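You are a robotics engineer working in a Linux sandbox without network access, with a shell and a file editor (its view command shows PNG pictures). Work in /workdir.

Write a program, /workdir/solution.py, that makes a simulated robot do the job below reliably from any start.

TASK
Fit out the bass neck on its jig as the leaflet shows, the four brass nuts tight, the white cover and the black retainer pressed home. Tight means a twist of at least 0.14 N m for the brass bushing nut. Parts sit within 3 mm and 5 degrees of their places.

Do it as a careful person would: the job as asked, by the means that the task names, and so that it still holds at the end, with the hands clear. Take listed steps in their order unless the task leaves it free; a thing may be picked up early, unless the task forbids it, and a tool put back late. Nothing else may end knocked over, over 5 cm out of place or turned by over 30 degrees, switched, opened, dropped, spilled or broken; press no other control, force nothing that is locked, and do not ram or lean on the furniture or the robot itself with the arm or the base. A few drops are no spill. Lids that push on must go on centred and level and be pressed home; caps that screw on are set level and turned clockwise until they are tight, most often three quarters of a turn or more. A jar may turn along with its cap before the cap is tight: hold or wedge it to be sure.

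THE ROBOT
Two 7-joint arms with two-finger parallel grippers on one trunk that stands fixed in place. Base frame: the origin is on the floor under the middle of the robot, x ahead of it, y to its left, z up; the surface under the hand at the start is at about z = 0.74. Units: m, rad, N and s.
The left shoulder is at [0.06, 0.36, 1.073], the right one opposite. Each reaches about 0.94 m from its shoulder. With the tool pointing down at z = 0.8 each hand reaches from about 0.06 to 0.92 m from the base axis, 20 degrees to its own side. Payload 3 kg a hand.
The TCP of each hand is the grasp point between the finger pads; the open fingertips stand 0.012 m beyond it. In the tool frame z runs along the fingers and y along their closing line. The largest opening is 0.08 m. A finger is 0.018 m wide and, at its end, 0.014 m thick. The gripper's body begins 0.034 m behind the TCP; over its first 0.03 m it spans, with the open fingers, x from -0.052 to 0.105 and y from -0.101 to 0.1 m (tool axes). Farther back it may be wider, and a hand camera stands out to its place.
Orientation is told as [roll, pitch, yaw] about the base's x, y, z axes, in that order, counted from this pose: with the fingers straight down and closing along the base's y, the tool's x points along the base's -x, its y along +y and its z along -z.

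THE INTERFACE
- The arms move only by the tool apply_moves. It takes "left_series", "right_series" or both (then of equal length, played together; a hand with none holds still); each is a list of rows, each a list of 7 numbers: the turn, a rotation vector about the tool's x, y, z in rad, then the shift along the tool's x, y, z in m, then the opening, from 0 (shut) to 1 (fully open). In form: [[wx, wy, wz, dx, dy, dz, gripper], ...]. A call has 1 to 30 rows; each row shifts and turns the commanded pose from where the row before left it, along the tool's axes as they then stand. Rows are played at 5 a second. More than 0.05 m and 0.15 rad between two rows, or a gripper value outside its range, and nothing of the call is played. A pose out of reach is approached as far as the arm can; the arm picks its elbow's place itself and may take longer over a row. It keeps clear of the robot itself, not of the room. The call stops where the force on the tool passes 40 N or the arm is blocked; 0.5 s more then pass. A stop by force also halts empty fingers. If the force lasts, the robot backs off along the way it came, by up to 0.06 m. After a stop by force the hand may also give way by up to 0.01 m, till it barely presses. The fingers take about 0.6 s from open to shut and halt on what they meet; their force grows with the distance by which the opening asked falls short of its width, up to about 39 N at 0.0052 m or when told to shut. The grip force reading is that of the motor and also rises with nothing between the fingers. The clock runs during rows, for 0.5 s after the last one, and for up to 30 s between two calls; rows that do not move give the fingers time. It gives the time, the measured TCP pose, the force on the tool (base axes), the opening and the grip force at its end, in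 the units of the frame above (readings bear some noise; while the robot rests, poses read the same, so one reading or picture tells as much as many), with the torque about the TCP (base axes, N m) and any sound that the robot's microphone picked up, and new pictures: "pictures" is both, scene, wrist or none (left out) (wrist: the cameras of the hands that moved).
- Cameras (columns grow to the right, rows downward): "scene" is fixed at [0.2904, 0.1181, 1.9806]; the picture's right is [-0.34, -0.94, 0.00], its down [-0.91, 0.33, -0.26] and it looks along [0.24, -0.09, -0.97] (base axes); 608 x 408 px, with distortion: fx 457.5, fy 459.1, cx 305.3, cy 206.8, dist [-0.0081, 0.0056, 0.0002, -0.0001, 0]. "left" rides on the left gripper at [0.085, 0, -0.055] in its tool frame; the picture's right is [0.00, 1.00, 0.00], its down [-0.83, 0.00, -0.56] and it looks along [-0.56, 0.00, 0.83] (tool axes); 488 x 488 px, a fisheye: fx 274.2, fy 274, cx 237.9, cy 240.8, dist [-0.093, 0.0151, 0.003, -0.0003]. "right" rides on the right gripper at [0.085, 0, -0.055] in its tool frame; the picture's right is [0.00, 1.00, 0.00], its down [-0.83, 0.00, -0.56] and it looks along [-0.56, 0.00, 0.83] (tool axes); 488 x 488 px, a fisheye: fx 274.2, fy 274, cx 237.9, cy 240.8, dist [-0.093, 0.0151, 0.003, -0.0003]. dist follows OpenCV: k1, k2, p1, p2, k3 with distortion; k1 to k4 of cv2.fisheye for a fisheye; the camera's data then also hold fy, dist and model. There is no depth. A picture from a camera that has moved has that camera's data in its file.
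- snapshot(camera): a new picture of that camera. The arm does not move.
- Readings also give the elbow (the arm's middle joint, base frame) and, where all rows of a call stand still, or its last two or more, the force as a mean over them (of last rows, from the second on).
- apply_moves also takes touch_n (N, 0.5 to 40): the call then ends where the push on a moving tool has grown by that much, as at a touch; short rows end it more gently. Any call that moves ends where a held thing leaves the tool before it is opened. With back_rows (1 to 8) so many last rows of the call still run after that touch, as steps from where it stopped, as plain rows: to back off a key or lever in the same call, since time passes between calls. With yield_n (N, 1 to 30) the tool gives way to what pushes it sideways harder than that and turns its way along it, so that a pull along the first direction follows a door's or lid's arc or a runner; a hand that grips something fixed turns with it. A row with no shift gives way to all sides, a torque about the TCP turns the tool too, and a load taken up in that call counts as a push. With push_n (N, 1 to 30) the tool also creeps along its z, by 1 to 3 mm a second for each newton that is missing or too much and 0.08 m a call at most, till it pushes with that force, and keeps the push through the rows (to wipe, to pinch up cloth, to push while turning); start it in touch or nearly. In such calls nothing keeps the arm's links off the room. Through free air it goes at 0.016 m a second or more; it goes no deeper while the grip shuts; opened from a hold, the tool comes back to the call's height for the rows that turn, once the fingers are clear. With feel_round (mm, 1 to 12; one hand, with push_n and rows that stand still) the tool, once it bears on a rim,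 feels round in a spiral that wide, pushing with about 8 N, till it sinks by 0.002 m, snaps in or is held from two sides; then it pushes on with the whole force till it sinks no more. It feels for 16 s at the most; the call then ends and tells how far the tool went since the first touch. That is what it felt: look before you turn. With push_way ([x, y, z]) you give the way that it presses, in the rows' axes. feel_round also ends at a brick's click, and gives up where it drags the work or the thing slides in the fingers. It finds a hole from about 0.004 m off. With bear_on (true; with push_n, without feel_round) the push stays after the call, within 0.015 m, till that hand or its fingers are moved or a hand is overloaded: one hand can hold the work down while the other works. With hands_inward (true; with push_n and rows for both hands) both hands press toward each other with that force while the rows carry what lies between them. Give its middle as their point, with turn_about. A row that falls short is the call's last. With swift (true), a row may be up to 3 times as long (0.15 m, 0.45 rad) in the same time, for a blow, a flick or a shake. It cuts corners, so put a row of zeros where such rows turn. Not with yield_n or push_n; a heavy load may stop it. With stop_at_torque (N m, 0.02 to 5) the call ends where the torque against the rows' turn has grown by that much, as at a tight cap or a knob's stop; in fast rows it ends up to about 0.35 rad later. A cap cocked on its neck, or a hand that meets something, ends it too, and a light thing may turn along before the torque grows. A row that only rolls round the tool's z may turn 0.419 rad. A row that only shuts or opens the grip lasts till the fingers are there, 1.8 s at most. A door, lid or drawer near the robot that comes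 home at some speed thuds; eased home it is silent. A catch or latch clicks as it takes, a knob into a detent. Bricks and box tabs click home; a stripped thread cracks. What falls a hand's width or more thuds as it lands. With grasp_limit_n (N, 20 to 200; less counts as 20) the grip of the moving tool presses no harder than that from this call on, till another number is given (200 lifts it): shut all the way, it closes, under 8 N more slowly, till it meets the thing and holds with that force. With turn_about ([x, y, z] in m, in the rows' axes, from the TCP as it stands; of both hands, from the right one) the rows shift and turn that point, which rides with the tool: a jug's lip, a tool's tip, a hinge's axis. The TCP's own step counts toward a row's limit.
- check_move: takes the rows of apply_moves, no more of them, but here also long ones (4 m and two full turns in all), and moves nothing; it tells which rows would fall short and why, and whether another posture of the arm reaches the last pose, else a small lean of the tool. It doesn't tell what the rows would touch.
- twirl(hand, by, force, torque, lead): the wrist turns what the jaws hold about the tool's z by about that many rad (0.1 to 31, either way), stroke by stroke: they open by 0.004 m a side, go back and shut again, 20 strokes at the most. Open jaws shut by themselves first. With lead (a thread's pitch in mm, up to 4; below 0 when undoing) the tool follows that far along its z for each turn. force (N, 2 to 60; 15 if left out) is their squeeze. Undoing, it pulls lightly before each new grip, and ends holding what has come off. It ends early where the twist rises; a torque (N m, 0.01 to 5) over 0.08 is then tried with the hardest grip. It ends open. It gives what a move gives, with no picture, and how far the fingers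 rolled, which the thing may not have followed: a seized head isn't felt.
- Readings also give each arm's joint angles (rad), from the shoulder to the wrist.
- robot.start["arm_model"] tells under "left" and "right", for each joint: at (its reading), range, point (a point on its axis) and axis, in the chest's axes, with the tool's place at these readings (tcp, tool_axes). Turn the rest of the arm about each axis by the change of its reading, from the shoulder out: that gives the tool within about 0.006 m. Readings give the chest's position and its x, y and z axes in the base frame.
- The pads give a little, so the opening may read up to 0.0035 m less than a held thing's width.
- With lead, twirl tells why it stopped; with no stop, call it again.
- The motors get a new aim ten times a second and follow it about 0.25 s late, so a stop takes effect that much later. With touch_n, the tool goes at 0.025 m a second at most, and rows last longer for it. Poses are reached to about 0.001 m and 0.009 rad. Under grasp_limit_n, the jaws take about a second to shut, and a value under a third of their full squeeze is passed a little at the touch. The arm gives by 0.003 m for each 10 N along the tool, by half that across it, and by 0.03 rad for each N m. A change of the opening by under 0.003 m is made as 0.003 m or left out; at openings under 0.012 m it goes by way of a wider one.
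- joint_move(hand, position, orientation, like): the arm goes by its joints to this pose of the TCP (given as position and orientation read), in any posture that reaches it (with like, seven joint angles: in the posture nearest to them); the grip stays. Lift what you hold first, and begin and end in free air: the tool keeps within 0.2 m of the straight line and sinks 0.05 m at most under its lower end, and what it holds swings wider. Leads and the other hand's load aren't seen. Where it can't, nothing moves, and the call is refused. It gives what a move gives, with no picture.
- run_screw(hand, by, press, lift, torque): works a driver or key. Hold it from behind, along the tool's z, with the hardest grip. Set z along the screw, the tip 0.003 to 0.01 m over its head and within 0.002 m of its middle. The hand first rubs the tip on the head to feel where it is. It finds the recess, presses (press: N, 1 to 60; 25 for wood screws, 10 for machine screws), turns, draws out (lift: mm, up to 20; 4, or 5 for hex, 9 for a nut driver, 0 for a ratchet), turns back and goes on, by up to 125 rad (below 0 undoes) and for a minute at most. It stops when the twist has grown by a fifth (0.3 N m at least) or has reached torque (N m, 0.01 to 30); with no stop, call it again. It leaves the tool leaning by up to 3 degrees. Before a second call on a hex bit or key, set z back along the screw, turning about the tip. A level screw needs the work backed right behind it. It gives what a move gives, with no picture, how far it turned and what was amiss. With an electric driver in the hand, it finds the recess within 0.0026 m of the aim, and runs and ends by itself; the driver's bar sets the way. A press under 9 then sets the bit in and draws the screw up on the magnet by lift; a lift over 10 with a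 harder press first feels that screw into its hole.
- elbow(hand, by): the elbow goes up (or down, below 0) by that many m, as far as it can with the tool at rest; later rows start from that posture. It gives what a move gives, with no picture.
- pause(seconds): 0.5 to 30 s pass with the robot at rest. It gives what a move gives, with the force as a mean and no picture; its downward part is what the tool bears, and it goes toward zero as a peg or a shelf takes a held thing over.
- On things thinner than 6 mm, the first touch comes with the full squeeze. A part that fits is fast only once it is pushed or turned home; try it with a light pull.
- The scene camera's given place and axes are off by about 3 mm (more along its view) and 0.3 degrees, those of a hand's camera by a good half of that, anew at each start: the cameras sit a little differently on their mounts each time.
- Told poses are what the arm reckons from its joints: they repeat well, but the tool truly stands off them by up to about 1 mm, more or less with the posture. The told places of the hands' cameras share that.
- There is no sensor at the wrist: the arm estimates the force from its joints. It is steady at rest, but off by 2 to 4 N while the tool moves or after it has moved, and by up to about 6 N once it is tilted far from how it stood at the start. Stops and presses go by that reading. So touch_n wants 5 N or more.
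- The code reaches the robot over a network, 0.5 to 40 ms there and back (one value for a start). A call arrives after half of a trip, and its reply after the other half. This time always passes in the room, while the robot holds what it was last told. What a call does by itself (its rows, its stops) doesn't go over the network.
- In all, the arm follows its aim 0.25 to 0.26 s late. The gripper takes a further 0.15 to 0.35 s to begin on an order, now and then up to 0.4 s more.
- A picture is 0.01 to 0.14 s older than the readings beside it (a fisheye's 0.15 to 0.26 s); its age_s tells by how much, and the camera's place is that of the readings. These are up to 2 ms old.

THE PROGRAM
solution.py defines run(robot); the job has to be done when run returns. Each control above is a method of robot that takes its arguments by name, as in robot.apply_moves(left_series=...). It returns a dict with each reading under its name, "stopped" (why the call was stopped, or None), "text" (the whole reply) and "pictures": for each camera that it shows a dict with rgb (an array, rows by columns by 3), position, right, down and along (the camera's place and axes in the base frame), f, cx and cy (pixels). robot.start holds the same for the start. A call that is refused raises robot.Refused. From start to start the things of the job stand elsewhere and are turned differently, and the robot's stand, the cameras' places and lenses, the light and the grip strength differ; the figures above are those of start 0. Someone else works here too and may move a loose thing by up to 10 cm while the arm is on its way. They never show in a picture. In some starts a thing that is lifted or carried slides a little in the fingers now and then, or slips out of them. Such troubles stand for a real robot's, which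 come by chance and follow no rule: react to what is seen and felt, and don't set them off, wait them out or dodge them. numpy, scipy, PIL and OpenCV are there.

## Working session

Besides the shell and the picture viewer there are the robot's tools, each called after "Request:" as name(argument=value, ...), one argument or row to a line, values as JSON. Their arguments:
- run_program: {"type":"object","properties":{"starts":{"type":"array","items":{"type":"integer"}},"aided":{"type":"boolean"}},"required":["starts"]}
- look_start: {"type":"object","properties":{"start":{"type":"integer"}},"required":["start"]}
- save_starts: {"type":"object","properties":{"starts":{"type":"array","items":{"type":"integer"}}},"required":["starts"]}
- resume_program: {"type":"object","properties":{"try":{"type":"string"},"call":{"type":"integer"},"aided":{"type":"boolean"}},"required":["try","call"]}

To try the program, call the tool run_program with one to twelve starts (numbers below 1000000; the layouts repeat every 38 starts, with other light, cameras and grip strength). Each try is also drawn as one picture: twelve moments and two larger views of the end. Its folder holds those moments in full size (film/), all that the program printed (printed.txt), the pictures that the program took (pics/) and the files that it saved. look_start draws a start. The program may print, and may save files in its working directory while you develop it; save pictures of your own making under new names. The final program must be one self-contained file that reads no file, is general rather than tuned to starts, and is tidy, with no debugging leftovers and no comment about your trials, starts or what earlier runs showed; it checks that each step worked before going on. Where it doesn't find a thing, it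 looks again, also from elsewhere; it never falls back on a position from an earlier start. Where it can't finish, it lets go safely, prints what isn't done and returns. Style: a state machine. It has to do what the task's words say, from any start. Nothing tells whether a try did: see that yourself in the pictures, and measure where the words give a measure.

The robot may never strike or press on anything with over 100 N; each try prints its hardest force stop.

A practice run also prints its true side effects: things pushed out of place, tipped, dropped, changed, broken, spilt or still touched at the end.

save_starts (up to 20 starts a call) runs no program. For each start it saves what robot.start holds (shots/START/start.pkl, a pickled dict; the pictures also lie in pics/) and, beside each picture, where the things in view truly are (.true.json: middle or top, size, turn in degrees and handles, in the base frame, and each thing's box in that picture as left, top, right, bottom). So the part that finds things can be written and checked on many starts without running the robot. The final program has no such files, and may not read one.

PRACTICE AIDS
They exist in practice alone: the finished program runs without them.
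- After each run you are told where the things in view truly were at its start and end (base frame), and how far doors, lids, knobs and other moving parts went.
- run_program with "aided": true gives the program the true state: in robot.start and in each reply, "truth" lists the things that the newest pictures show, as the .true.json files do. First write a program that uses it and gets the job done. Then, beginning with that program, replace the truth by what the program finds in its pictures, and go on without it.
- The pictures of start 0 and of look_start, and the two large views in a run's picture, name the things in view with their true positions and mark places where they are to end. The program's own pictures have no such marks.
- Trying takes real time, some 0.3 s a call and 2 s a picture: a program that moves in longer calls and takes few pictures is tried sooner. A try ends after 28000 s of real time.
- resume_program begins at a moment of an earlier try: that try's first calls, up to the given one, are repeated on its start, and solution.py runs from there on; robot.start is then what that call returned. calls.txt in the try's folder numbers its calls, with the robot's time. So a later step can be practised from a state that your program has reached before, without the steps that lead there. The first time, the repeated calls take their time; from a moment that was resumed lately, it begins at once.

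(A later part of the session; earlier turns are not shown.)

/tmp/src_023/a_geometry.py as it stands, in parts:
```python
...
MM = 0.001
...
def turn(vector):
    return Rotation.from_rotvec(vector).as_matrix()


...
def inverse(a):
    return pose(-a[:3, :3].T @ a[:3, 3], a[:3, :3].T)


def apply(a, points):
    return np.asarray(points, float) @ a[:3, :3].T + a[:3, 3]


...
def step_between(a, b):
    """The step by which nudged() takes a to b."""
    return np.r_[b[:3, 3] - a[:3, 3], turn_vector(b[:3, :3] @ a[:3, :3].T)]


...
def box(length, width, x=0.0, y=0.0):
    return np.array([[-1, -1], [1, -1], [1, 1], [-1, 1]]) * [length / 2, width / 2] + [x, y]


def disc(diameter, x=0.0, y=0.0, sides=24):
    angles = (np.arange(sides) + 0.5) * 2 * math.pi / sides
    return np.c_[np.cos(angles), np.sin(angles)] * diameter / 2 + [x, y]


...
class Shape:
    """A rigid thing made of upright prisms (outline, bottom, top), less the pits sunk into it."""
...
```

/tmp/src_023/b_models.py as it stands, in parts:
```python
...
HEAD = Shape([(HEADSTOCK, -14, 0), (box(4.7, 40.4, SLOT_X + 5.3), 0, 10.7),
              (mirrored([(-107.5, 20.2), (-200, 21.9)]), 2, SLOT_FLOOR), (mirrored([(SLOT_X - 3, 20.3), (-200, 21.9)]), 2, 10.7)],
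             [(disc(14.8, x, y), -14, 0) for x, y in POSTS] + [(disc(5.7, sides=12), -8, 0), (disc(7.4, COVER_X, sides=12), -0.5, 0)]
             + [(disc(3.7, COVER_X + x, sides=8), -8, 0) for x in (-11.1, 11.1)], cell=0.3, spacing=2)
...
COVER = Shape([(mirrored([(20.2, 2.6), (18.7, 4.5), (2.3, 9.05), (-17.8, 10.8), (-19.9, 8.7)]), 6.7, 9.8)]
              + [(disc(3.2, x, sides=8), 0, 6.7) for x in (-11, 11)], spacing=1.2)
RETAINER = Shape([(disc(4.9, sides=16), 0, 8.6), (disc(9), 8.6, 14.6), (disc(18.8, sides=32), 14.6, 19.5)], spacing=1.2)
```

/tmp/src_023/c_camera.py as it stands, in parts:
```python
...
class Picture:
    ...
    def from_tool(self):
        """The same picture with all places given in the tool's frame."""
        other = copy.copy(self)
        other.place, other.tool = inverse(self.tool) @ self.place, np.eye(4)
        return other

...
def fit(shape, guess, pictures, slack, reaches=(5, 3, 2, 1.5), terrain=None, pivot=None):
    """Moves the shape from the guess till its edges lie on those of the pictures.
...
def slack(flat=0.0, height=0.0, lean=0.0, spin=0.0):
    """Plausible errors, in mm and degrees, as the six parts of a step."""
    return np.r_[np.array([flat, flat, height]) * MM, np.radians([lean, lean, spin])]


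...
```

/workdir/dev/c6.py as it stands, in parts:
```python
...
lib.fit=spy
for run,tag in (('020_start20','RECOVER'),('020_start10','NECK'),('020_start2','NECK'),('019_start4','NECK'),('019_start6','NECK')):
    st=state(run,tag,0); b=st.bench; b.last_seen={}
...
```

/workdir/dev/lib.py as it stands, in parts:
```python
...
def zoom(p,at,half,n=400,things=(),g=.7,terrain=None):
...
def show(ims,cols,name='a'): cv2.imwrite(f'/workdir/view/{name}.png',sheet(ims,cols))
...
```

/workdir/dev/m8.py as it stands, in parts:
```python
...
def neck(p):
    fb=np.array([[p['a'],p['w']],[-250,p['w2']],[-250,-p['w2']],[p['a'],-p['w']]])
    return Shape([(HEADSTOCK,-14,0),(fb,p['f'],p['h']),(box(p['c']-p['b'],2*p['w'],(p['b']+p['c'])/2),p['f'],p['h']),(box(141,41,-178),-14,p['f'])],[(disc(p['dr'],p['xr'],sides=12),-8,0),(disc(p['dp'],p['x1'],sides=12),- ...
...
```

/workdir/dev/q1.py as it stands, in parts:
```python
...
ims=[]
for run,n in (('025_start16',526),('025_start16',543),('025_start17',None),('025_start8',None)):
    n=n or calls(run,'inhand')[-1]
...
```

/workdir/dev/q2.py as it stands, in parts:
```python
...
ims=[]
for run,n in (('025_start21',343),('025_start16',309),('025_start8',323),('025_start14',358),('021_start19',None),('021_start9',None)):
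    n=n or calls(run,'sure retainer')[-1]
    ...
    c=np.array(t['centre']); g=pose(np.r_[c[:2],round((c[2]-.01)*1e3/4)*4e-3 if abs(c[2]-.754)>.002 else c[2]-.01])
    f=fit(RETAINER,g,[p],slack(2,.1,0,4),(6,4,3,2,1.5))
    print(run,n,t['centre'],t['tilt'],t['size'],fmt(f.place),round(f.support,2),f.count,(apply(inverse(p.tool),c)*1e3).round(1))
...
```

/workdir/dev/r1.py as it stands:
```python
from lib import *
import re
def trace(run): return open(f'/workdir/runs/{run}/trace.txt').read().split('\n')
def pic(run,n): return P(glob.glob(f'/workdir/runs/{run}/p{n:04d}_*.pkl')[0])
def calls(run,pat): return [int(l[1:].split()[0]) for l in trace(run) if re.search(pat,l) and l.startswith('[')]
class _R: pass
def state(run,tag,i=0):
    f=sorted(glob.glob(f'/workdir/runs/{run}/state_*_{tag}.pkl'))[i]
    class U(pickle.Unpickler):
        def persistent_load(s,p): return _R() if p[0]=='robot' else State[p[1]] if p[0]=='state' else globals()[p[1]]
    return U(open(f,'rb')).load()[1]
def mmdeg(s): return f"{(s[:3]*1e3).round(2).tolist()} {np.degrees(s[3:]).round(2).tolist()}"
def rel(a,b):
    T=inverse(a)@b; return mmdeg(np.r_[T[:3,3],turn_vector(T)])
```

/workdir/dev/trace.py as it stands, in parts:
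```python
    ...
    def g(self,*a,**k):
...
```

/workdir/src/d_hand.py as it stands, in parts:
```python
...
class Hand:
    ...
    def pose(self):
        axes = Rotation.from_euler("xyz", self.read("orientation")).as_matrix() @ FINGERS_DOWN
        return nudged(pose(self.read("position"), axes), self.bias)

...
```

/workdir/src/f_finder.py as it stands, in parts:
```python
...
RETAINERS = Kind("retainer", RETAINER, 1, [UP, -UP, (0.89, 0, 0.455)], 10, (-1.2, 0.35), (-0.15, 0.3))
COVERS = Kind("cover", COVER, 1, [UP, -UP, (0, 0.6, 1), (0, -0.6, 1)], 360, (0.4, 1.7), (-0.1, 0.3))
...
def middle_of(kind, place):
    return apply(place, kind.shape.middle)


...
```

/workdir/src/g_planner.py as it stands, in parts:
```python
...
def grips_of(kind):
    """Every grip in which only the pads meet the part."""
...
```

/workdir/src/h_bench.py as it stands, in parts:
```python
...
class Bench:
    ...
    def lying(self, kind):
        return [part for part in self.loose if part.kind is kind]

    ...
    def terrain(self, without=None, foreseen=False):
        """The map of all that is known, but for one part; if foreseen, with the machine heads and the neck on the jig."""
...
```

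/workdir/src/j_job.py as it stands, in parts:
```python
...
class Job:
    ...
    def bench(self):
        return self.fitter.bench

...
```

```bash
cd /workdir && sed -n 1,181p src/a_geometry.py | sed -n '1,110p'; sed -n 1,60p src/f_finder.py
```

```text
import collections
import contextlib
import copy
import enum
import functools
import itertools
import math

import cv2
import numpy as np
from scipy import ndimage, optimize, spatial
from scipy.spatial.transform import Rotation

MM = 0.001
UP = np.array([0.0, 0.0, 1.0])
FINGERS_DOWN = np.diag([-1.0, 1.0, -1.0])


# ---------------------------------------------------------------- poses (4 x 4 matrices)

def turn(vector):
    return Rotation.from_rotvec(vector).as_matrix()


def turn_vector(matrix):
    return Rotation.from_matrix(matrix[:3, :3]).as_rotvec()


def pose(place=(0, 0, 0), axes=None, yaw=0.0):
    result = np.eye(4)
    result[:3, :3] = turn(UP * yaw) if axes is None else axes
    result[:3, 3] = place
    return result


def inverse(a):
    return pose(-a[:3, :3].T @ a[:3, 3], a[:3, :3].T)


def apply(a, points):
    return np.asarray(points, float) @ a[:3, :3].T + a[:3, 3]


def shifted(a, by):
    return pose(a[:3, 3] + by, a[:3, :3])


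def nudged(a, step):
    """The pose shifted by step[:3] and turned about its own origin by step[3:], both in outer axes."""
    return pose(a[:3, 3] + step[:3], turn(step[3:6]) @ a[:3, :3])


def step_between(a, b):
    """The step by which nudged() takes a to b."""
    return np.r_[b[:3, 3] - a[:3, 3], turn_vector(b[:3, :3] @ a[:3, :3].T)]


def gap(a, b):
    """Distance and angle between two poses."""
    return np.linalg.norm(a[:3, 3] - b[:3, 3]), np.linalg.norm(turn_vector(a[:3, :3].T @ b[:3, :3]))


def yaw_of(a):
    return np.arctan2(a[..., 1, 0] - a[..., 0, 1], a[..., 0, 0] + a[..., 1, 1])


def tilt_of(a):
    return math.acos(np.clip(a[2, 2], -1, 1))


def wrap(angle, period=2 * math.pi):
    return (angle + period / 2) % period - period / 2


def unit(vector):
    return vector / (np.linalg.norm(vector, axis=-1, keepdims=True) + 1e-12)


def turn_onto(a, b):
    """The least turn that takes the direction a to the direction b."""
    axis = np.cross(a, b)
    if np.linalg.norm(axis) < 1e-6:
        axis = 1e-9 * unit(np.cross(a, [0.0, 1.0, 0.0] if abs(a[1]) < 0.9 else [1.0, 0.0, 0.0]))
    return turn(axis / np.linalg.norm(axis) * math.atan2(np.linalg.norm(axis), a @ b))


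def pointing(yaw=0.0, pitch=0.0):
    """Tool axes with the fingers down, leant by pitch about their closing line and turned by yaw."""
    return turn(UP * yaw) @ turn([0, pitch, 0]) @ FINGERS_DOWN


# ---------------------------------------------------------------- shapes (drawn in mm, kept in m)

def box(length, width, x=0.0, y=0.0):
    return np.array([[-1, -1], [1, -1], [1, 1], [-1, 1]]) * [length / 2, width / 2] + [x, y]


def disc(diameter, x=0.0, y=0.0, sides=24):
    angles = (np.arange(sides) + 0.5) * 2 * math.pi / sides
    return np.c_[np.cos(angles), np.sin(angles)] * diameter / 2 + [x, y]


def mirrored(half):
    """A counter-clockwise outline from its half with y > 0, given with falling x."""
    half = np.array(half, float)
    return np.vstack([half, half[::-1] * [1, -1]])


class Shape:
    """A rigid thing made of upright prisms (outline, bottom, top), less the pits sunk into it."""


# ---------------------------------------------------------------- finding the loose parts

def spread_directions(count):
    height, angle = 1 - (2 * np.arange(count) + 1) / count, np.arange(count) * math.pi * (3 - math.sqrt(5))
    return np.c_[np.sqrt(1 - height ** 2) * np.cos(angle), np.sqrt(1 - height ** 2) * np.sin(angle), height]


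SIGHT_LINES = spread_directions(300)
LEANS = [turn(angle * np.array([math.cos(way), math.sin(way), 0])) for angle, count in ((0.3, 8), (0.6, 12))
         for way in np.arange(count) * 2 * math.pi / count]


class Kind:
    """A sort of loose part.

    rests are its directions that may point up when it lies still, period is the turn about its axis (degrees) after
    which it looks the same, lightness and warmth are the ranges of its tones.
    """

    def __init__(self, name, shape, count, rests, period, lightness, warmth):
        self.name, self.shape, self.count, self.period = name, shape, count, period
        self.rests, self.lightness, self.warmth = unit(np.array(rests, float)), lightness, warmth
        self.filling = shape.filling(150)

    def outlines(self):
        """For each line of sight, an even choice of the edge points that show."""
        seen = [self.shape.seen_from(self.shape.middle + 0.2 * way) for way in SIGHT_LINES]
        return np.array([index[np.linspace(0, len(index) - 1, 48).astype(int)] for index in seen])

    @functools.cache
    def attitudes(self, leaning):
        """The axes that the part may have on level ground, or also leaning on something."""
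        found = []
        for up in self.rests:
            axial = abs(up[2]) > 0.99
            for yaw in np.radians(np.arange(0, self.period if axial else 360, 10)):
                axes = turn(UP * yaw) @ turn_onto(up, UP)
                found += [axes] + [lean @ axes for lean in LEANS if leaning and axial]
        return np.array(found)

    def any_attitudes(self):
        """An even choice of all the axes that the part can have."""
        tilts = np.radians(range(0, 181, 10))
        ups = spread_directions(100) if self.period > 10 else np.c_[np.sin(tilts), 0 * tilts, np.cos(tilts)]
        return np.array([turn(UP * yaw) @ turn_onto(up, UP) for up in ups for yaw in np.radians(range(0, 360, 15))])

    def rests_level(self, place):
        """Whether the part's pose is one that it may have on level ground."""
        return bool(np.abs(np.abs(self.rests[:, 2]) - abs(place[2, 2])).min() < 1e-4)


HEADS = Kind("machine head", MACHINE_HEAD, 4, [UP, (0, 1, -0.22), (0, -1, -0.22), (1, 0, -0.19), (-0.62, 0, -0.78)], 360,
             (0.1, 1.1), (-0.15, 0.28))
WASHERS = Kind("washer", WASHER, 4, [UP], 10, (0.1, 1.3), (-0.15, 0.45))
NUTS = Kind("brass nut", NUT, 4, [UP, (1, 0, 0)], 60, (-0.8, 1.5), (0.5, 1.5))
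BONES = Kind("bone nut", BONE, 1, [UP, (0, 1, 0)], 180, (0.4, 1.6), (0.0, 0.35))
```

```bash
cd /workdir/dev && cat > q4.py <<'E'
from r1 import *
p=pic('025_start16',543); view=[p.from_tool()]
G=[g for g in grips_of(COVERS) if g.fitting and abs(g.tool[2,2]+1)<1e-6 and g.penalty==0]
H=[pose([-.38e-3,0,0])@inverse(g.tool) for g in G]
held=max(H,key=lambda h:middle_of(COVERS,h)[0]); print(middle_of(COVERS,held)*1e3)
kind=COVERS
points = apply(held, kind.shape.points)
pinched = (np.abs(points[:, 0]) < 9 * MM) & (np.abs(points[:, 2] - 2 * MM) < 10 * MM)
pivot = points[pinched].sum(0) / max(pinched.sum(), 1); print(pivot*1e3)
res=[]
for x,z,a in itertools.product((-3,0,3),(0,2,4),(-20,-10,0,10,20)):
    shift=np.array([x,0,z])*MM
    guess = pose(pivot + shift, turn([0, math.radians(a), 0])) @ pose(-pivot) @ held
    loose=np.r_[np.array([1.5,.3,1.5])*MM,np.radians([.7,6,2])]
    f=fit(kind.shape,guess,view,loose,(3,2,1.5,1.5),pivot=pivot+shift)
    res.append((round(f.support,2),f.count,(x,z,a),(middle_of(kind,f.place)*1e3).round(1).tolist(),np.degrees(step_between(held,f.place)[3:]).round(1).tolist(),f))
res.sort(key=lambda r:-r[0])
for r in res[:14]: print(r[:5])
print('--')
for z in (2,3,4):
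  for a in (0,-5,-10,-15,-20):
    shift=np.array([0,0,z])*MM
    guess = pose(pivot + shift, turn([0, math.radians(a), 0])) @ pose(-pivot) @ held
    f=fit(kind.shape,guess,view,np.r_[np.array([2,.3,2])*MM,np.radians([.7,.01,2])],(3,2,1.5,1.5),pivot=pivot+shift)
    print(z,a,round(f.support,2),f.count,(middle_of(kind,f.place)*1e3).round(1).tolist())
show([zoom(p,apply(p.tool,np.array([.005,0,.014])),.025,600,[(COVER,p.tool@r[5].place)],g=.8) for r in res[:2]],2)
E
python3 q4.py; grep -h "inhand.*SLID" ../runs/02[0-5]*/trace.txt | cut -c1-120 | wc -l;  grep -h -B3 "inhand.*SLID" ../runs/02[0145]*/trace.txt | grep -E "MOVE|SLID" | sed 's/, / /g' | cut -c1-120
```

```text
[ 9.7700000e+00 -1.2430165e-15  1.2150000e+01]
[-6.90625000e-01  1.22650371e-15  9.17700000e+00]
(0.79, 91, (-3, 4, -10), [5.9, 0.5, 17.9], [0.2, -14.2, 2.1])
(0.78, 95, (-3, 4, -20), [4.3, 0.5, 20.1], [0.4, -20.5, 2.3])
(0.77, 91, (-3, 0, -20), [6.5, 0.5, 14.7], [0.3, -22.9, 1.9])
(0.77, 92, (0, 2, -10), [6.9, 0.5, 16.9], [0.2, -12.9, 1.9])
(0.76, 92, (0, 0, -10), [7.3, 0.5, 16.6], [0.2, -12.4, 1.9])
(0.75, 78, (0, 0, -20), [5.9, 0.5, 15.9], [0.2, -27.4, 2.5])
(0.74, 90, (-3, 2, -20), [5.5, 0.5, 16.5], [0.2, -23.8, 2.2])
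(0.67, 91, (-3, 2, -10), [7.2, 0.5, 15.9], [0.3, -9.1, 2.0])
(0.63, 94, (0, 0, 0), [9.1, 0.6, 13.6], [0.3, -5.1, 1.8])
(0.61, 91, (-3, 4, 0), [7.1, 0.5, 17.3], [0.2, -4.4, 2.1])
(0.56, 92, (0, 2, -20), [7.6, 0.1, 17.9], [0.2, -20.2, 1.2])
(0.56, 93, (0, 2, 0), [8.4, 0.5, 15.9], [0.0, -3.4, 2.0])
(0.55, 100, (3, 0, -10), [12.8, 0.4, 12.5], [0.3, -10.5, 1.9])
(0.54, 99, (3, 0, -20), [12.2, 0.3, 14.5], [0.3, -18.3, 1.3])
--
2 0 0.5 95 [10.4, 0.8, 14.1]
2 -5 0.61 95 [9.0, 0.6, 14.5]
2 -10 0.61 94 [8.6, 0.6, 15.3]
2 -15 0.72 92 [6.2, 0.5, 17.9]
2 -20 0.55 92 [7.6, 0.1, 17.8]
3 0 0.5 94 [9.4, 0.7, 15.8]
3 -5 0.6 95 [9.6, 0.8, 16.2]
3 -10 0.61 93 [6.3, 0.5, 18.9]
3 -15 0.56 93 [8.4, 0.2, 16.6]
3 -20 0.52 94 [8.6, 0.1, 17.2]
4 0 0.5 94 [9.0, 0.6, 16.3]
4 -5 0.52 93 [7.8, 0.6, 18.4]
4 -10 0.46 92 [8.5, 0.2, 17.7]
4 -15 0.42 94 [7.9, 0.1, 19.2]
4 -20 0.47 94 [8.9, -0.0, 17.8]
53
[95 t=256] MOVE bone nut [804.0 -48.0 746.0] spot right>right cost 1.3 lean 10,10 w40 p0.5
[103 t=273]  inhand [-0.0 -0.0 3.4] [-1.6 0.1 -4.6] s=0.44/0.31 n=92 SLID 0.0391
[114 t=292] MOVE brass nut [837.0 5.0 744.0] spot right>right cost 3.7 lean 30,30 w19 p0.3
[124 t=313]  inhand [0.1 -0.1 -2.6] [-0.0 0.0 0.1] s=0.55/0.48 n=89 SLID 0.0183
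[175 t=414] MOVE machine head [608.0 -431.0 767.0] seat right>right cost 0.1 lean 0,0 w14 p0.0
[184 t=433]  inhand [-2.2 -1.4 4.2] [-0.2 0.6 6.8] s=0.48/0.40 n=125 SLID 0.0133
[191 t=442] MOVE machine head [580.0 -296.0 767.0] seat right>right cost 0.4 lean 5,5 w14 p0.0
[199 t=455]  inhand [-1.0 1.9 1.9] [-1.1 -0.3 -5.9] s=0.49/0.42 n=96 SLID 0.0133
[206 t=468] MOVE machine head [533.0 -159.0 767.0] seat right>right cost 0.1 lean 0,0 w14 p0.0
[214 t=482]  inhand [-0.8 2.1 9.6] [-0.9 0.8 6.5] s=0.42/0.33 n=204 SLID 0.013
[303 t=636] MOVE washer [672.0 -234.0 757.0] seat right>right cost 0.1 lean 0,1 w23 p0.0
[311 t=646]  inhand [-4.3 -0.1 -0.0] [0.0 -0.3 0.0] s=0.40/0.32 n=73 SLID 0.0217
[321 t=659] MOVE washer [676.0 -287.0 757.0] seat right>right cost 0.1 lean 0,1 w23 p0.0
[329 t=670]  inhand [-2.3 0.2 -0.0] [-0.0 0.0 0.0] s=0.43/0.37 n=67 SLID 0.0203
[335 t=677] MOVE washer [678.0 -182.0 757.0] seat right>right cost 2.8 lean 5,5 w23 p2.5
[343 t=689]  inhand [-3.4 0.1 0.0] [0.0 0.2 0.0] s=0.41/0.31 n=67 SLID 0.0203
[622 t=1018] MOVE retainer [559.0 -67.0 746.0] seat right>right cost 2.0 lean 22,40 w19 p0.3
[630 t=1031]  inhand [-0.6 0.1 -1.9] [0.0 -19.4 -0.0] s=0.74/0.64 n=29 SLID 0.0176
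[238 t=468] MOVE washer [725.0 -227.0 757.0] seat right>right cost 0.3 lean 0,0 w23 p0.3
[246 t=479]  inhand [-2.0 0.1 0.0] [-0.1 0.0 -0.0] s=0.80/0.58 n=68 SLID 0.0202
[149 t=301] MOVE machine head [601.0 -136.0 767.0] seat right>right cost 0.1 lean 0,0 w14 p0.0
[157 t=317]  inhand [-1.6 -0.3 -0.2] [-0.6 0.7 0.6] s=0.59/0.51 n=99 SLID 0.013
[494 t=982] MOVE machine head [553.0 -132.0 751.0] spot right>right cost 0.4 lean 1,3 w14 p0.3
[502 t=998]  inhand [-0.1 -0.2 -2.3] [0.6 0.7 0.1] s=0.54/0.44 n=227 SLID 0.0128
[344 t=567] MOVE brass nut [758.0 -503.0 744.0] seat right>right cost 0.0 lean 0,1 w19 p0.0
[352 t=579]  inhand [0.1 0.1 1.8] [-0.0 -0.6 0.5] s=0.88/0.38 n=81 SLID 0.018
[615 t=996] MOVE bone nut [715.0 -182.0 751.0] seat right>right cost 1.5 lean 7,10 w5 p1.0
[623 t=1010]  inhand [5.7 -0.1 6.9] [-6.2 30.0 -12.8] s=0.88/0.63 n=12 SLID 0.004
[191 t=405] MOVE machine head [470.0 -301.0 766.0] seat right>right cost 0.1 lean 0,0 w14 p0.0
[199 t=421]  inhand [0.3 0.2 0.3] [-0.5 -0.9 -0.7] s=0.61/0.54 n=132 SLID 0.0132
[274 t=565] MOVE washer [641.0 -202.0 757.0] seat right>right cost 0.4 lean 1,0 w23 p0.3
[282 t=577]  inhand [-3.4 0.1 -0.1] [-0.6 -1.0 0.0] s=0.74/0.23 n=70 SLID 0.0202
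[69 t=164] MOVE brass nut [705.0 -237.0 752.0] spot right>right cost 1.1 lean 0,0 w21 p1.1
[77 t=179]  inhand [-2.1 0.1 -0.2] [-0.2 -0.8 13.3] s=0.93/0.31 n=85 SLID 0.0184
[103 t=223] MOVE machine head [576.0 -121.0 766.0] spot right>right cost 0.0 lean 0,0 w14 p0.0
[111 t=239]  inhand [2.5 0.0 -11.4] [-0.0 -30.1 -0.2] s=0.47/0.37 n=111 SLID 0.0131
[465 t=808] MOVE cover [440.0 -531.0 745.0] seat right>right cost 0.4 lean 0,0 w22 p0.0
[474 t=827]  inhand [0.8 0.2 -0.1] [0.4 -0.1 1.0] s=0.70/0.64 n=94 SLID 0.0202
[380 t=645] MOVE cover [442.0 -53.0 745.0] seat right>right cost 0.3 lean 0,0 w22 p0.2
[388 t=659]  inhand [-0.0 0.5 1.2] [0.2 -5.1 1.6] s=0.68/0.52 n=95 SLID 0.02
[195 t=372] MOVE washer [525.0 -127.0 757.0] seat right>right cost 1.3 lean 5,5 w23 p0.0
[203 t=385]  inhand [-2.1 0.3 -0.0] [0.4 0.1 -0.0] s=0.89/0.33 n=70 SLID 0.0207
[518 t=906] MOVE cover [629.0 -167.0 753.0] spot right>right cost 0.3 lean 0,0 w40 p0.3
[526 t=918]  inhand [-0.2 -0.1 2.7] [-0.1 -0.6 0.3] s=0.78/0.37 n=99 SLID 0.0389
[535 t=931] MOVE cover [401.0 -102.0 745.0] seat right>right cost 0.1 lean 0,0 w22 p0.0
[543 t=942]  inhand [-2.8 0.5 2.9] [0.2 -21.0 2.1] s=0.72/0.58 n=91 SLID 0.0201
[199 t=416] MOVE washer [524.0 -127.0 757.0] seat right>right cost 0.3 lean 0,0 w23 p0.3
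[208 t=433]  inhand [-2.6 0.1 -0.1] [-0.2 -0.4 -0.0] s=0.84/0.33 n=71 SLID 0.0204
[384 t=708] MOVE cover [373.0 -132.0 745.0] seat right>right cost 0.0 lean 0,0 w22 p0.0
[392 t=721]  inhand [-0.2 0.0 1.2] [0.1 -5.0 0.5] s=0.70/0.63 n=94 SLID 0.0202
[216 t=392] MOVE washer [575.0 -181.0 757.0] seat right>right cost 0.1 lean 0,0 w23 p0.0
[224 t=406]  inhand [-2.3 0.1 -0.1] [0.3 -0.4 -0.0] s=0.90/0.44 n=70 SLID 0.0208
[322 t=552] MOVE bone nut [739.0 -47.0 746.0] seat right>right cost 0.4 lean 5,5 w5 p0.0
[330 t=566]  inhand [0.0 0.1 -1.9] [0.2 -0.1 -0.0] s=0.82/0.69 n=42 SLID 0.0042
[62 t=156] MOVE bone nut [800.0 -49.0 746.0] spot right>right cost 1.6 lean 10,10 w40 p0.8
[70 t=174]  inhand [-0.3 0.0 0.3] [-0.1 -5.4 -0.7] s=0.73/0.65 n=93 SLID 0.0391
[100 t=224] MOVE machine head [610.0 -428.0 767.0] seat right>right cost 0.1 lean 0,0 w14 p0.0
[108 t=241]  inhand [2.5 -0.2 -0.1] [-0.1 -0.3 0.7] s=0.57/0.44 n=118 SLID 0.0128
[119 t=270]  inhand [-0.0 0.3 -1.3] [-0.3 -5.3 -0.7] s=0.53/0.43 n=116 SLID 0.0128
[185 t=355] MOVE washer [596.0 -207.0 757.0] seat right>right cost 1.3 lean 0,0 w23 p0.3
[193 t=367]  inhand [-3.0 0.0 0.1] [0.2 0.3 -0.0] s=0.89/0.42 n=69 SLID 0.0205
```

```bash
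cd /workdir/dev && cat > q5.py <<'E'
from r1 import *
HOLE=Shape([(box(400,400),-14,0)],[(disc(5.7,sides=16),-8,0)],cell=1,spacing=1)
ims=[]
for run,n in (('025_start21',349),('025_start24',383),('025_start16',315),('025_start8',329),('025_start17',370),('024_start3',364),('024_start0',485),('024_start1',360),('024_start20',448),('025_start11',345),('025_start14',364),('020_start2',605)):
    p=pic(run,n); job=state(run,'RETAINER'); b=job.fitter.bench; N=b.neck.place; ter=b.terrain(b.lying(RETAINERS)[0])
    f=fit(HEAD,N,[p],slack(1.5,.01,.01,.2),(3,2,1.5,1.5),ter)
    f3=fit(HEAD,N,[p],slack(1.5,1.5,.1,.2),(3,2,1.5,1.5),ter)
    S=copy.copy(HOLE)
    h=fit(HOLE,N,[p],slack(1.5,.01,.01,.01),(3,2,1.5,1.5),ter)
    R=p.tool[:3,:3].T
    print(run,*[f"{(R@(x.place-N)[:3,3]*1e3).round(2)} s={x.support:.2f} n={x.count}" for x in (f,f3,h)])
    im=zoom(p,N[:3,3],0.008,330,[(HOLE,N)],g=.6); cv2.putText(im,run,(4,16),0,.55,(0,255,255),1); ims.append(im)
show(ims,4)
E
python3 q5.py; sed -n 110,181p ../src/a_geometry.py
```

```text
025_start21 [-0.28 -0.22  0.  ] s=0.68 n=325 [-0.32 -0.23  0.1 ] s=0.69 n=327 [-0.46 -0.91 -0.  ] s=0.30 n=371
025_start24 [-0.13  0.08 -0.  ] s=0.66 n=226 [-0.18  0.02  0.36] s=0.70 n=224 [-0.19  0.14 -0.  ] s=0.34 n=368
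025_start16 [-0.94  0.36 -0.  ] s=0.71 n=215 [-0.96  0.38 -0.07] s=0.72 n=215 [1.5  5.56 0.  ] s=0.50 n=339
025_start8 [-0.53  0.03 -0.  ] s=0.71 n=245 [-0.53  0.05 -0.16] s=0.73 n=255 [-0.93  0.49 -0.  ] s=0.30 n=389
025_start17 [ 0.01 -0.04 -0.  ] s=0.69 n=268 [ 0.    0.01 -0.18] s=0.68 n=271 [-0.16 -1.61  0.01] s=0.31 n=554
024_start3 [-0.32  0.18  0.  ] s=0.68 n=260 [-0.29  0.21 -0.12] s=0.68 n=263 [-0.43  0.37  0.  ] s=0.34 n=348
024_start0 [-0.26 -0.12 -0.  ] s=0.69 n=253 [-0.3  -0.13  0.11] s=0.71 n=249 [-0.31  1.41  0.  ] s=0.23 n=548
024_start1 [-0.28  0.01 -0.  ] s=0.67 n=264 [-0.32 -0.02  0.19] s=0.66 n=242 [-0.23  0.33 -0.  ] s=0.25 n=357
024_start20 [-0.2   0.24 -0.  ] s=0.65 n=324 [-0.19  0.25 -0.12] s=0.66 n=324 [-0.3   0.17 -0.  ] s=0.16 n=426
025_start11 [ 1.73 -0.15  0.46] s=0.71 n=225 [ 1.75 -0.13  0.36] s=0.72 n=224 [1.56 0.18 0.42] s=0.20 n=325
025_start14 [-0.4  -0.29 -0.  ] s=0.72 n=260 [-0.4  -0.27 -0.09] s=0.72 n=262 [-0.86  0.51 -0.  ] s=0.26 n=379
020_start2 [ 0.07  0.24 -0.  ] s=0.67 n=267 [ 0.07  0.25 -0.09] s=0.67 n=267 [-0.2  0.5 -0. ] s=0.27 n=526
    """A rigid thing made of upright prisms (outline, bottom, top), less the pits sunk into it."""

    def __init__(self, solids, pits=(), cell=0.2, spacing=1.5, creases=True):
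        self.cell = cell * MM
        prisms = [(np.asarray(o, float) * MM, a * MM, b * MM, sign)
                  for group, sign in ((solids, 1), (pits, -1)) for o, a, b in group]
        self._paint(prisms)
        self._trace(prisms, spacing * MM)
        self.sharp = creases & ((self.face_a * self.face_b).sum(1) < 0.7)
        self.solids = [np.vstack([np.c_[o, np.full(len(o), z)] for z in (a, b)]) for o, a, b, sign in prisms if sign > 0]
        self.corners = np.vstack(self.solids)
        self.middle = (self.corners.min(0) + self.corners.max(0)) / 2
        self.radius = np.linalg.norm(self.corners - self.middle, axis=1).max()

    def _paint(self, prisms):
        """Maps of the lowest and highest material over each cell, a little smaller than the thing."""
        flat = np.vstack([p[0] for p in prisms])
        self.origin = flat.min(0) - 3 * self.cell
        size = np.ceil((flat.max(0) - self.origin) / self.cell).astype(int) + 4
        self.low, self.high = np.full(size, np.inf), np.full(size, -np.inf)
        for outline, bottom, top, sign in prisms:
            mask = np.zeros(size, np.uint8)
            cv2.fillPoly(mask, [np.round((outline - self.origin)[:, ::-1] / self.cell * 16).astype(np.int32)], 1, shift=4)
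            inside = (cv2.erode if sign > 0 else cv2.dilate)(mask, np.ones((3, 3), np.uint8)) > 0
            if sign > 0:
                self.low[inside] = np.minimum(self.low[inside], bottom)
                self.high[inside] = np.maximum(self.high[inside], top)
            else:
                self.high[inside] = np.minimum(self.high[inside], bottom)

    def _trace(self, prisms, spacing):
        """Points along every edge, each with its direction and the normals of the two faces that meet there."""
        rows = []
        for outline, bottom, top, sign in prisms:
            sides = np.c_[np.roll(outline, -1, 0) - outline, np.zeros(len(outline))]
            normals = sign * np.cross(unit(sides), UP)
            for k, (corner, side, normal) in enumerate(zip(outline, sides, normals)):
                count = max(1, int(np.linalg.norm(side) / spacing + 0.137))
                for share in (np.arange(count) + 0.5) / count:
                    place = np.r_[corner, 0] + share * side
                    rows.append((place + UP * top, unit(side), normal, UP))
                    rows.append((place + UP * bottom, unit(side), normal, -sign * UP))
                count = int((top - bottom) / spacing + 0.137) if sign > 0 else 0
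                for share in (np.arange(count) + 0.5) / count:
                    rows.append((np.r_[corner, bottom + share * (top - bottom)], UP, normal, normals[k - 1]))
        self.points, self.ways, self.face_a, self.face_b = (np.array(c) for c in zip(*rows))

    def holds(self, points):
        """Which of these points (own frame) lie in the material."""
        index = np.rint((points[..., :2] - self.origin) / self.cell).astype(int)
        i, j = np.clip(index[..., 0], 0, self.low.shape[0] - 1), np.clip(index[..., 1], 0, self.low.shape[1] - 1)
        return (points[..., 2] > self.low[i, j] + 0.1 * MM) & (points[..., 2] < self.high[i, j] - 0.1 * MM)

    def filling(self, count):
        """Points spread evenly through the material."""
        points = np.random.default_rng(0).uniform(self.corners.min(0), self.corners.max(0), (40 * count, 3))
        return points[self.holds(points)][:count]

    def hides(self, points, eye):
        """Which of these points the thing hides from the eye (all in its own frame)."""
        ways = unit(eye - points)
        entry = np.maximum(((self.middle - points) * ways).sum(1) - self.radius, 0)
        steps = np.r_[np.arange(0.5, 6, 0.5), np.arange(6, 30, 1.0), np.arange(30, 80, 2.0)] * MM
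        steps = steps[steps < 2 * self.radius]
        return self.holds(points[:, None] + ways[:, None] * (entry[:, None] + steps)[..., None]).any(1)

    def seen_from(self, eye):
        """Indices of the edge points that show from the eye (own frame)."""
        sight = eye - self.points
        front_a, front_b = (sight * self.face_a).sum(1) > 0, (sight * self.face_b).sum(1) > 0
        index = np.nonzero((front_a != front_b) | (front_a & front_b & self.sharp))[0]
        return index[~self.hides(self.points[index], eye)]
```

View /workdir/view/a.png

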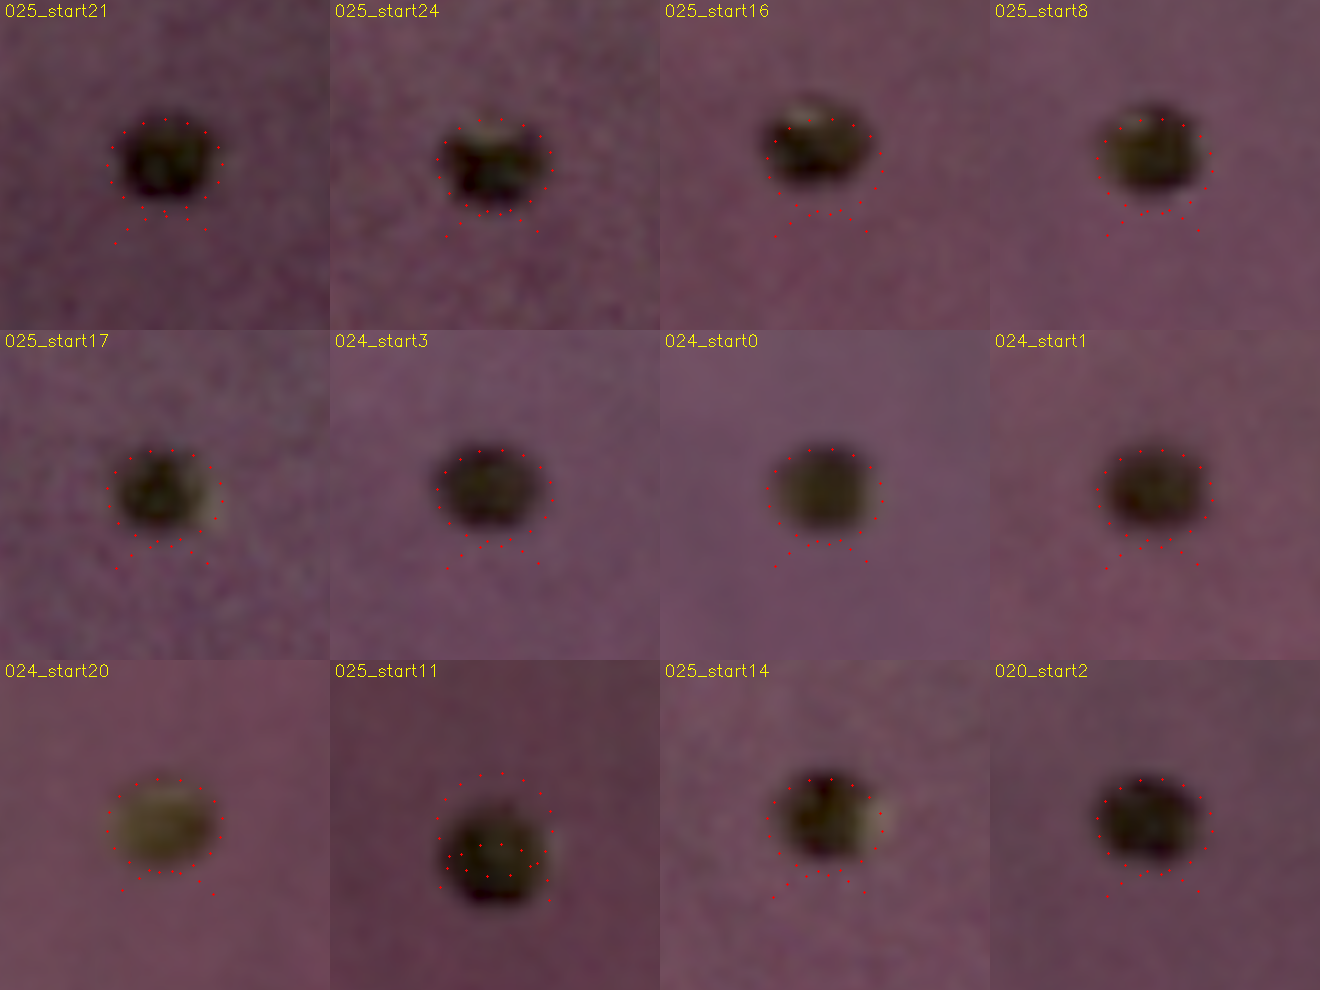

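```bash
cd /workdir/dev && cat > q6.py <<'E'
from r1 import *
import ast
for run,n in (('025_start21',349),('025_start24',383),('025_start16',315),('025_start8',329),('025_start17',370),('024_start3',364),('024_start0',485),('024_start1',360),('024_start20',448),('025_start14',364),('020_start2',605),('019_start4',665),('019_start5',678)):
    p=pic(run,n); N=state(run,'RETAINER').fitter.bench.neck.place
    L=[l for l in open(f'/workdir/runs/{run}/log.txt') if n<=int(l.split()[0])<n+12]
    pos=lambda l:np.array(ast.literal_eval(re.search(r'position=(\[.*?\])',l).group(1)))
    bias=p.tool[:3,3]-pos(L[0])
    T=[(round((pos(l)+bias-N[:3,3])[2]*1e3,1),'S' if 'stop=stopped' in l else '') for l in L if 'touch_n' in l][:3]
    t=[t for t in p.truth if t['name'].startswith('round')][0]
    ih=[l for l in trace(run) if l.startswith(f'[{n} ') and 'inhand' in l][0]; g=[l for l in trace(run) if 'grasp w' in l and int(l[1:].split()[0])<n][-1]
    # free fit
    view=[p.from_tool()]; h=pose([0,0,.0245],turn([0,math.pi,0]))
    f=fit(RETAINER,h,view,np.r_[np.array([1.5,.5,1.5])*MM,np.radians([1,4,.01])],(3,2,1.5,1.5),pivot=np.array([0,0,.0075]))
    f0=fit(RETAINER,h,view,np.r_[np.array([.01,.5,1.5])*MM,np.radians([1,.1,.01])],(3,2,1.5,1.5),pivot=np.array([0,0,.0075]))
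    print(run,T,'truth',(apply(inverse(p.tool),np.array(t['centre']))*1e3).round(1),t['tilt'],'miss',g.split('miss')[1],ih.split('inhand')[1][:19],'free tip',(f.place[:3,3]*1e3).round(1),np.degrees(step_between(h,f.place)[4]).round(1),round(f.support,2),'x0 tip',(f0.place[2,3]*1e3).round(1),round(f0.support,2))
E
python3 q6.py
```

```text
025_start21 [(np.float64(23.1), 'S'), (np.float64(23.1), 'S')] truth [ 0.4  0.3 13. ] 0 miss  [-0.34, 0.0, -0.02]  [-1.5, -0.1, -0.5] free tip [ 0.1 -0.3 24.4] 1.0 0.37 x0 tip 24.2 0.38
025_start24 [(np.float64(23.1), 'S'), (np.float64(23.0), 'S'), (np.float64(22.9), 'S')] truth [ 1.3  0.6 12.6] 1 miss  [0.18, 0.0, 0.23]  [-1.1, -0.2, -0.4] free tip [-0.6 -0.3 23.8] -1.3 0.7 x0 tip 23.5 0.68
025_start16 [(np.float64(23.3), 'S'), (np.float64(23.2), 'S'), (np.float64(23.1), 'S')] truth [-0.   1.  13.2] 0 miss  [0.46, 0.0, -1.16]  [-0.8, 0.2, -0.2]  free tip [-1.3  0.1 23.5] -1.6 0.67 x0 tip 22.8 0.64
025_start8 [(np.float64(23.9), 'S'), (np.float64(17.5), 'S'), (np.float64(17.4), '')] truth [-0.3  0.5 15. ] 1 miss  [0.66, 0.0, -0.75]  [-0.2, 0.2, 0.0] [ free tip [-0.5  0.3 24.3] -1.2 0.7 x0 tip 24.2 0.68
025_start17 [(np.float64(23.5), 'S'), (np.float64(16.6), 'S'), (np.float64(24.8), 'S')] truth [-1.5 -0.5 13.9] 1 miss  [-0.67, 0.0, -0.57]  [-0.5, -0.0, -0.1] free tip [-1.8  0.1 23.9] -3.9 0.56 x0 tip 23.0 0.58
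024_start3 [(np.float64(16.9), 'S')] truth [-0.1 -0.4 13.5] 1 miss  [-0.62, 0.0, -0.24]  [-0.4, 0.1, -0.1]  free tip [-1.2  0.1 24.2] -0.9 0.67 x0 tip 23.5 0.62
024_start0 [(np.float64(15.9), 'S'), (np.float64(24.1), ''), (np.float64(24.0), '')] truth [-0.2 -0.8 13.4] 0 miss  [0.04, 0.0, -0.7]  [-0.3, 0.1, -0.1]  free tip [-0.8  0.2 23.9] -1.3 0.66 x0 tip 23.6 0.65
024_start1 [(np.float64(16.5), ''), (np.float64(16.4), ''), (np.float64(16.4), '')] truth [-1.9  0.9 13.3] 1 miss  [-0.66, 0.0, -0.63]  [-0.5, -0.0, -0.1] free tip [-2.6 -0.1 24.3] -3.5 0.48 x0 tip 22.9 0.51
024_start20 [(np.float64(26.4), 'S'), (np.float64(19.7), ''), (np.float64(19.6), '')] truth [-1.5  0.6 16.4] 3 miss  [0.07, 0.0, -0.02]  [-0.6, -0.3, -0.1] free tip [ 1.4 -0.  25.5] 3.5 0.46 x0 tip 24.7 0.34
025_start14 [(np.float64(23.7), 'S'), (np.float64(17.0), 'S'), (np.float64(24.9), 'S')] truth [ 0.6 -0.4 14.4] 0 miss  [0.6, 0.0, -0.32]  [-0.4, -0.2, -0.1] free tip [-0.9 -0.4 24.6] -1.7 0.62 x0 tip 24.2 0.62
020_start2 [(np.float64(23.0), 'S'), (np.float64(22.8), 'S')] truth [ 1.2 -0.5 13.4] 0 miss  [0.49, 0.0, -0.37]  [-0.8, -0.0, -0.2] free tip [-0.9 -0.1 24.1] -1.8 0.73 x0 tip 23.7 0.62
019_start4 [(np.float64(24.4), 'S'), (np.float64(23.7), 'S'), (np.float64(25.1), 'S')] truth [ 2.   0.7 14.1] 0 miss  [0.96, 0.0, 0.43]  [-0.3, 0.07, -0.22 free tip [-0.   0.1 25.1] -0.9 0.67 x0 tip 25.3 0.66
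019_start5 [(np.float64(24.0), 'S'), (np.float64(23.9), 'S'), (np.float64(24.5), 'S')] truth [-0.2  0.8 14.3] 0 miss  [0.12, 0.0, 0.17]  [-0.51, -0.01, -0. free tip [-1.1 -0.  24.7] -1.2 0.62 x0 tip 24.0 0.57
```

```bash
cd /workdir/dev && cat > q7.py <<'E'
from r1 import *
import ast
D=collections.defaultdict(list)
for f in sorted(glob.glob('/workdir/runs/02[0-5]_*/trace.txt')):
    kind=None
    for l in open(f):
        m=re.search(r'MOVE (.*?) \[.* (seat|spot) (\w+)>(\w+) .*lean (\d+),(\d+)',l)
        if m: kind=m.group(1) if m.group(2)=='seat' and m.group(3)==m.group(4) and int(m.group(5))<6 else None; ih=None; push=False
        if kind and 'inhand' in l and ih is None: ih=(ast.literal_eval(re.search(r'\[[-0-9., ]*\]',l.split('inhand')[1]).group(0)),'SLID' in l,int(l[1:].split()[0]))
        if kind and ' push ' in l: push=True
        if kind and 'insert' in l and ih:
            m=re.search(r'(True|False) off (\[.*?\])',l)
            if m and not ih[1]: D[kind].append(ih[0]+ast.literal_eval(m.group(2))+[push,m.group(1)=='True',int(l[1:].split()[0])-ih[2]])
            kind=None
for k,v in D.items():
    v=np.array(v,float); d=.61*v[:,0]+.79*v[:,2]
    print(k,len(v),'inhand',v[:,:3].mean(0).round(2),v[:,:3].std(0).round(2),'d',d.mean().round(2),d.std().round(2),'off z',v[:,5].mean().round(2),v[:,5].std().round(2),'corr',np.corrcoef(d,v[:,5])[0,1].round(2),'felt',int(v[:,6].sum()),'fail',int((1-v[:,7]).sum()),'d of felt',d[v[:,6]>0].round(1))
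E
python3 q7.py
```

```text
machine head 96 inhand [-0.2   0.03 -0.08] [0.34 0.37 0.24] d -0.19 0.28 off z 0.28 0.75 corr -0.14 felt 25 fail 1 d of felt [-0.2 -0.2 -0.1 -0.3  0.   0.  -0.4 -0.1 -0.3 -0.6  0.5 -0.1  0.  -0.1
  0.  -1.1 -0.2 -0.2  0.2 -0.3 -0.1 -0.4 -0.1 -0.5 -0.2]
washer 71 inhand [-0.08  0.13 -0.07] [0.41 0.12 0.14] d -0.1 0.36 off z -0.87 0.42 corr -0.12 felt 0 fail 0 d of felt []
brass nut 76 inhand [-0.17  0.12 -0.09] [0.36 0.1  0.15] d -0.18 0.33 off z 0.27 2.13 corr -0.02 felt 0 fail 6 d of felt []
bone nut 13 inhand [-0.15  0.03 -0.09] [0.29 0.08 0.09] d -0.16 0.24 off z -0.16 0.36 corr 0.01 felt 2 fail 0 d of felt [-0.3 -0.1]
retainer 12 inhand [-0.57  0.04 -0.15] [0.34 0.12 0.12] d -0.46 0.3 off z 0.75 0.59 corr -0.51 felt 1 fail 0 d of felt [-0.6]
cover 9 inhand [-0.24  0.   -0.08] [0.34 0.27 0.12] d -0.21 0.29 off z 0.16 0.27 corr 0.48 felt 1 fail 0 d of felt [-0.6]
```

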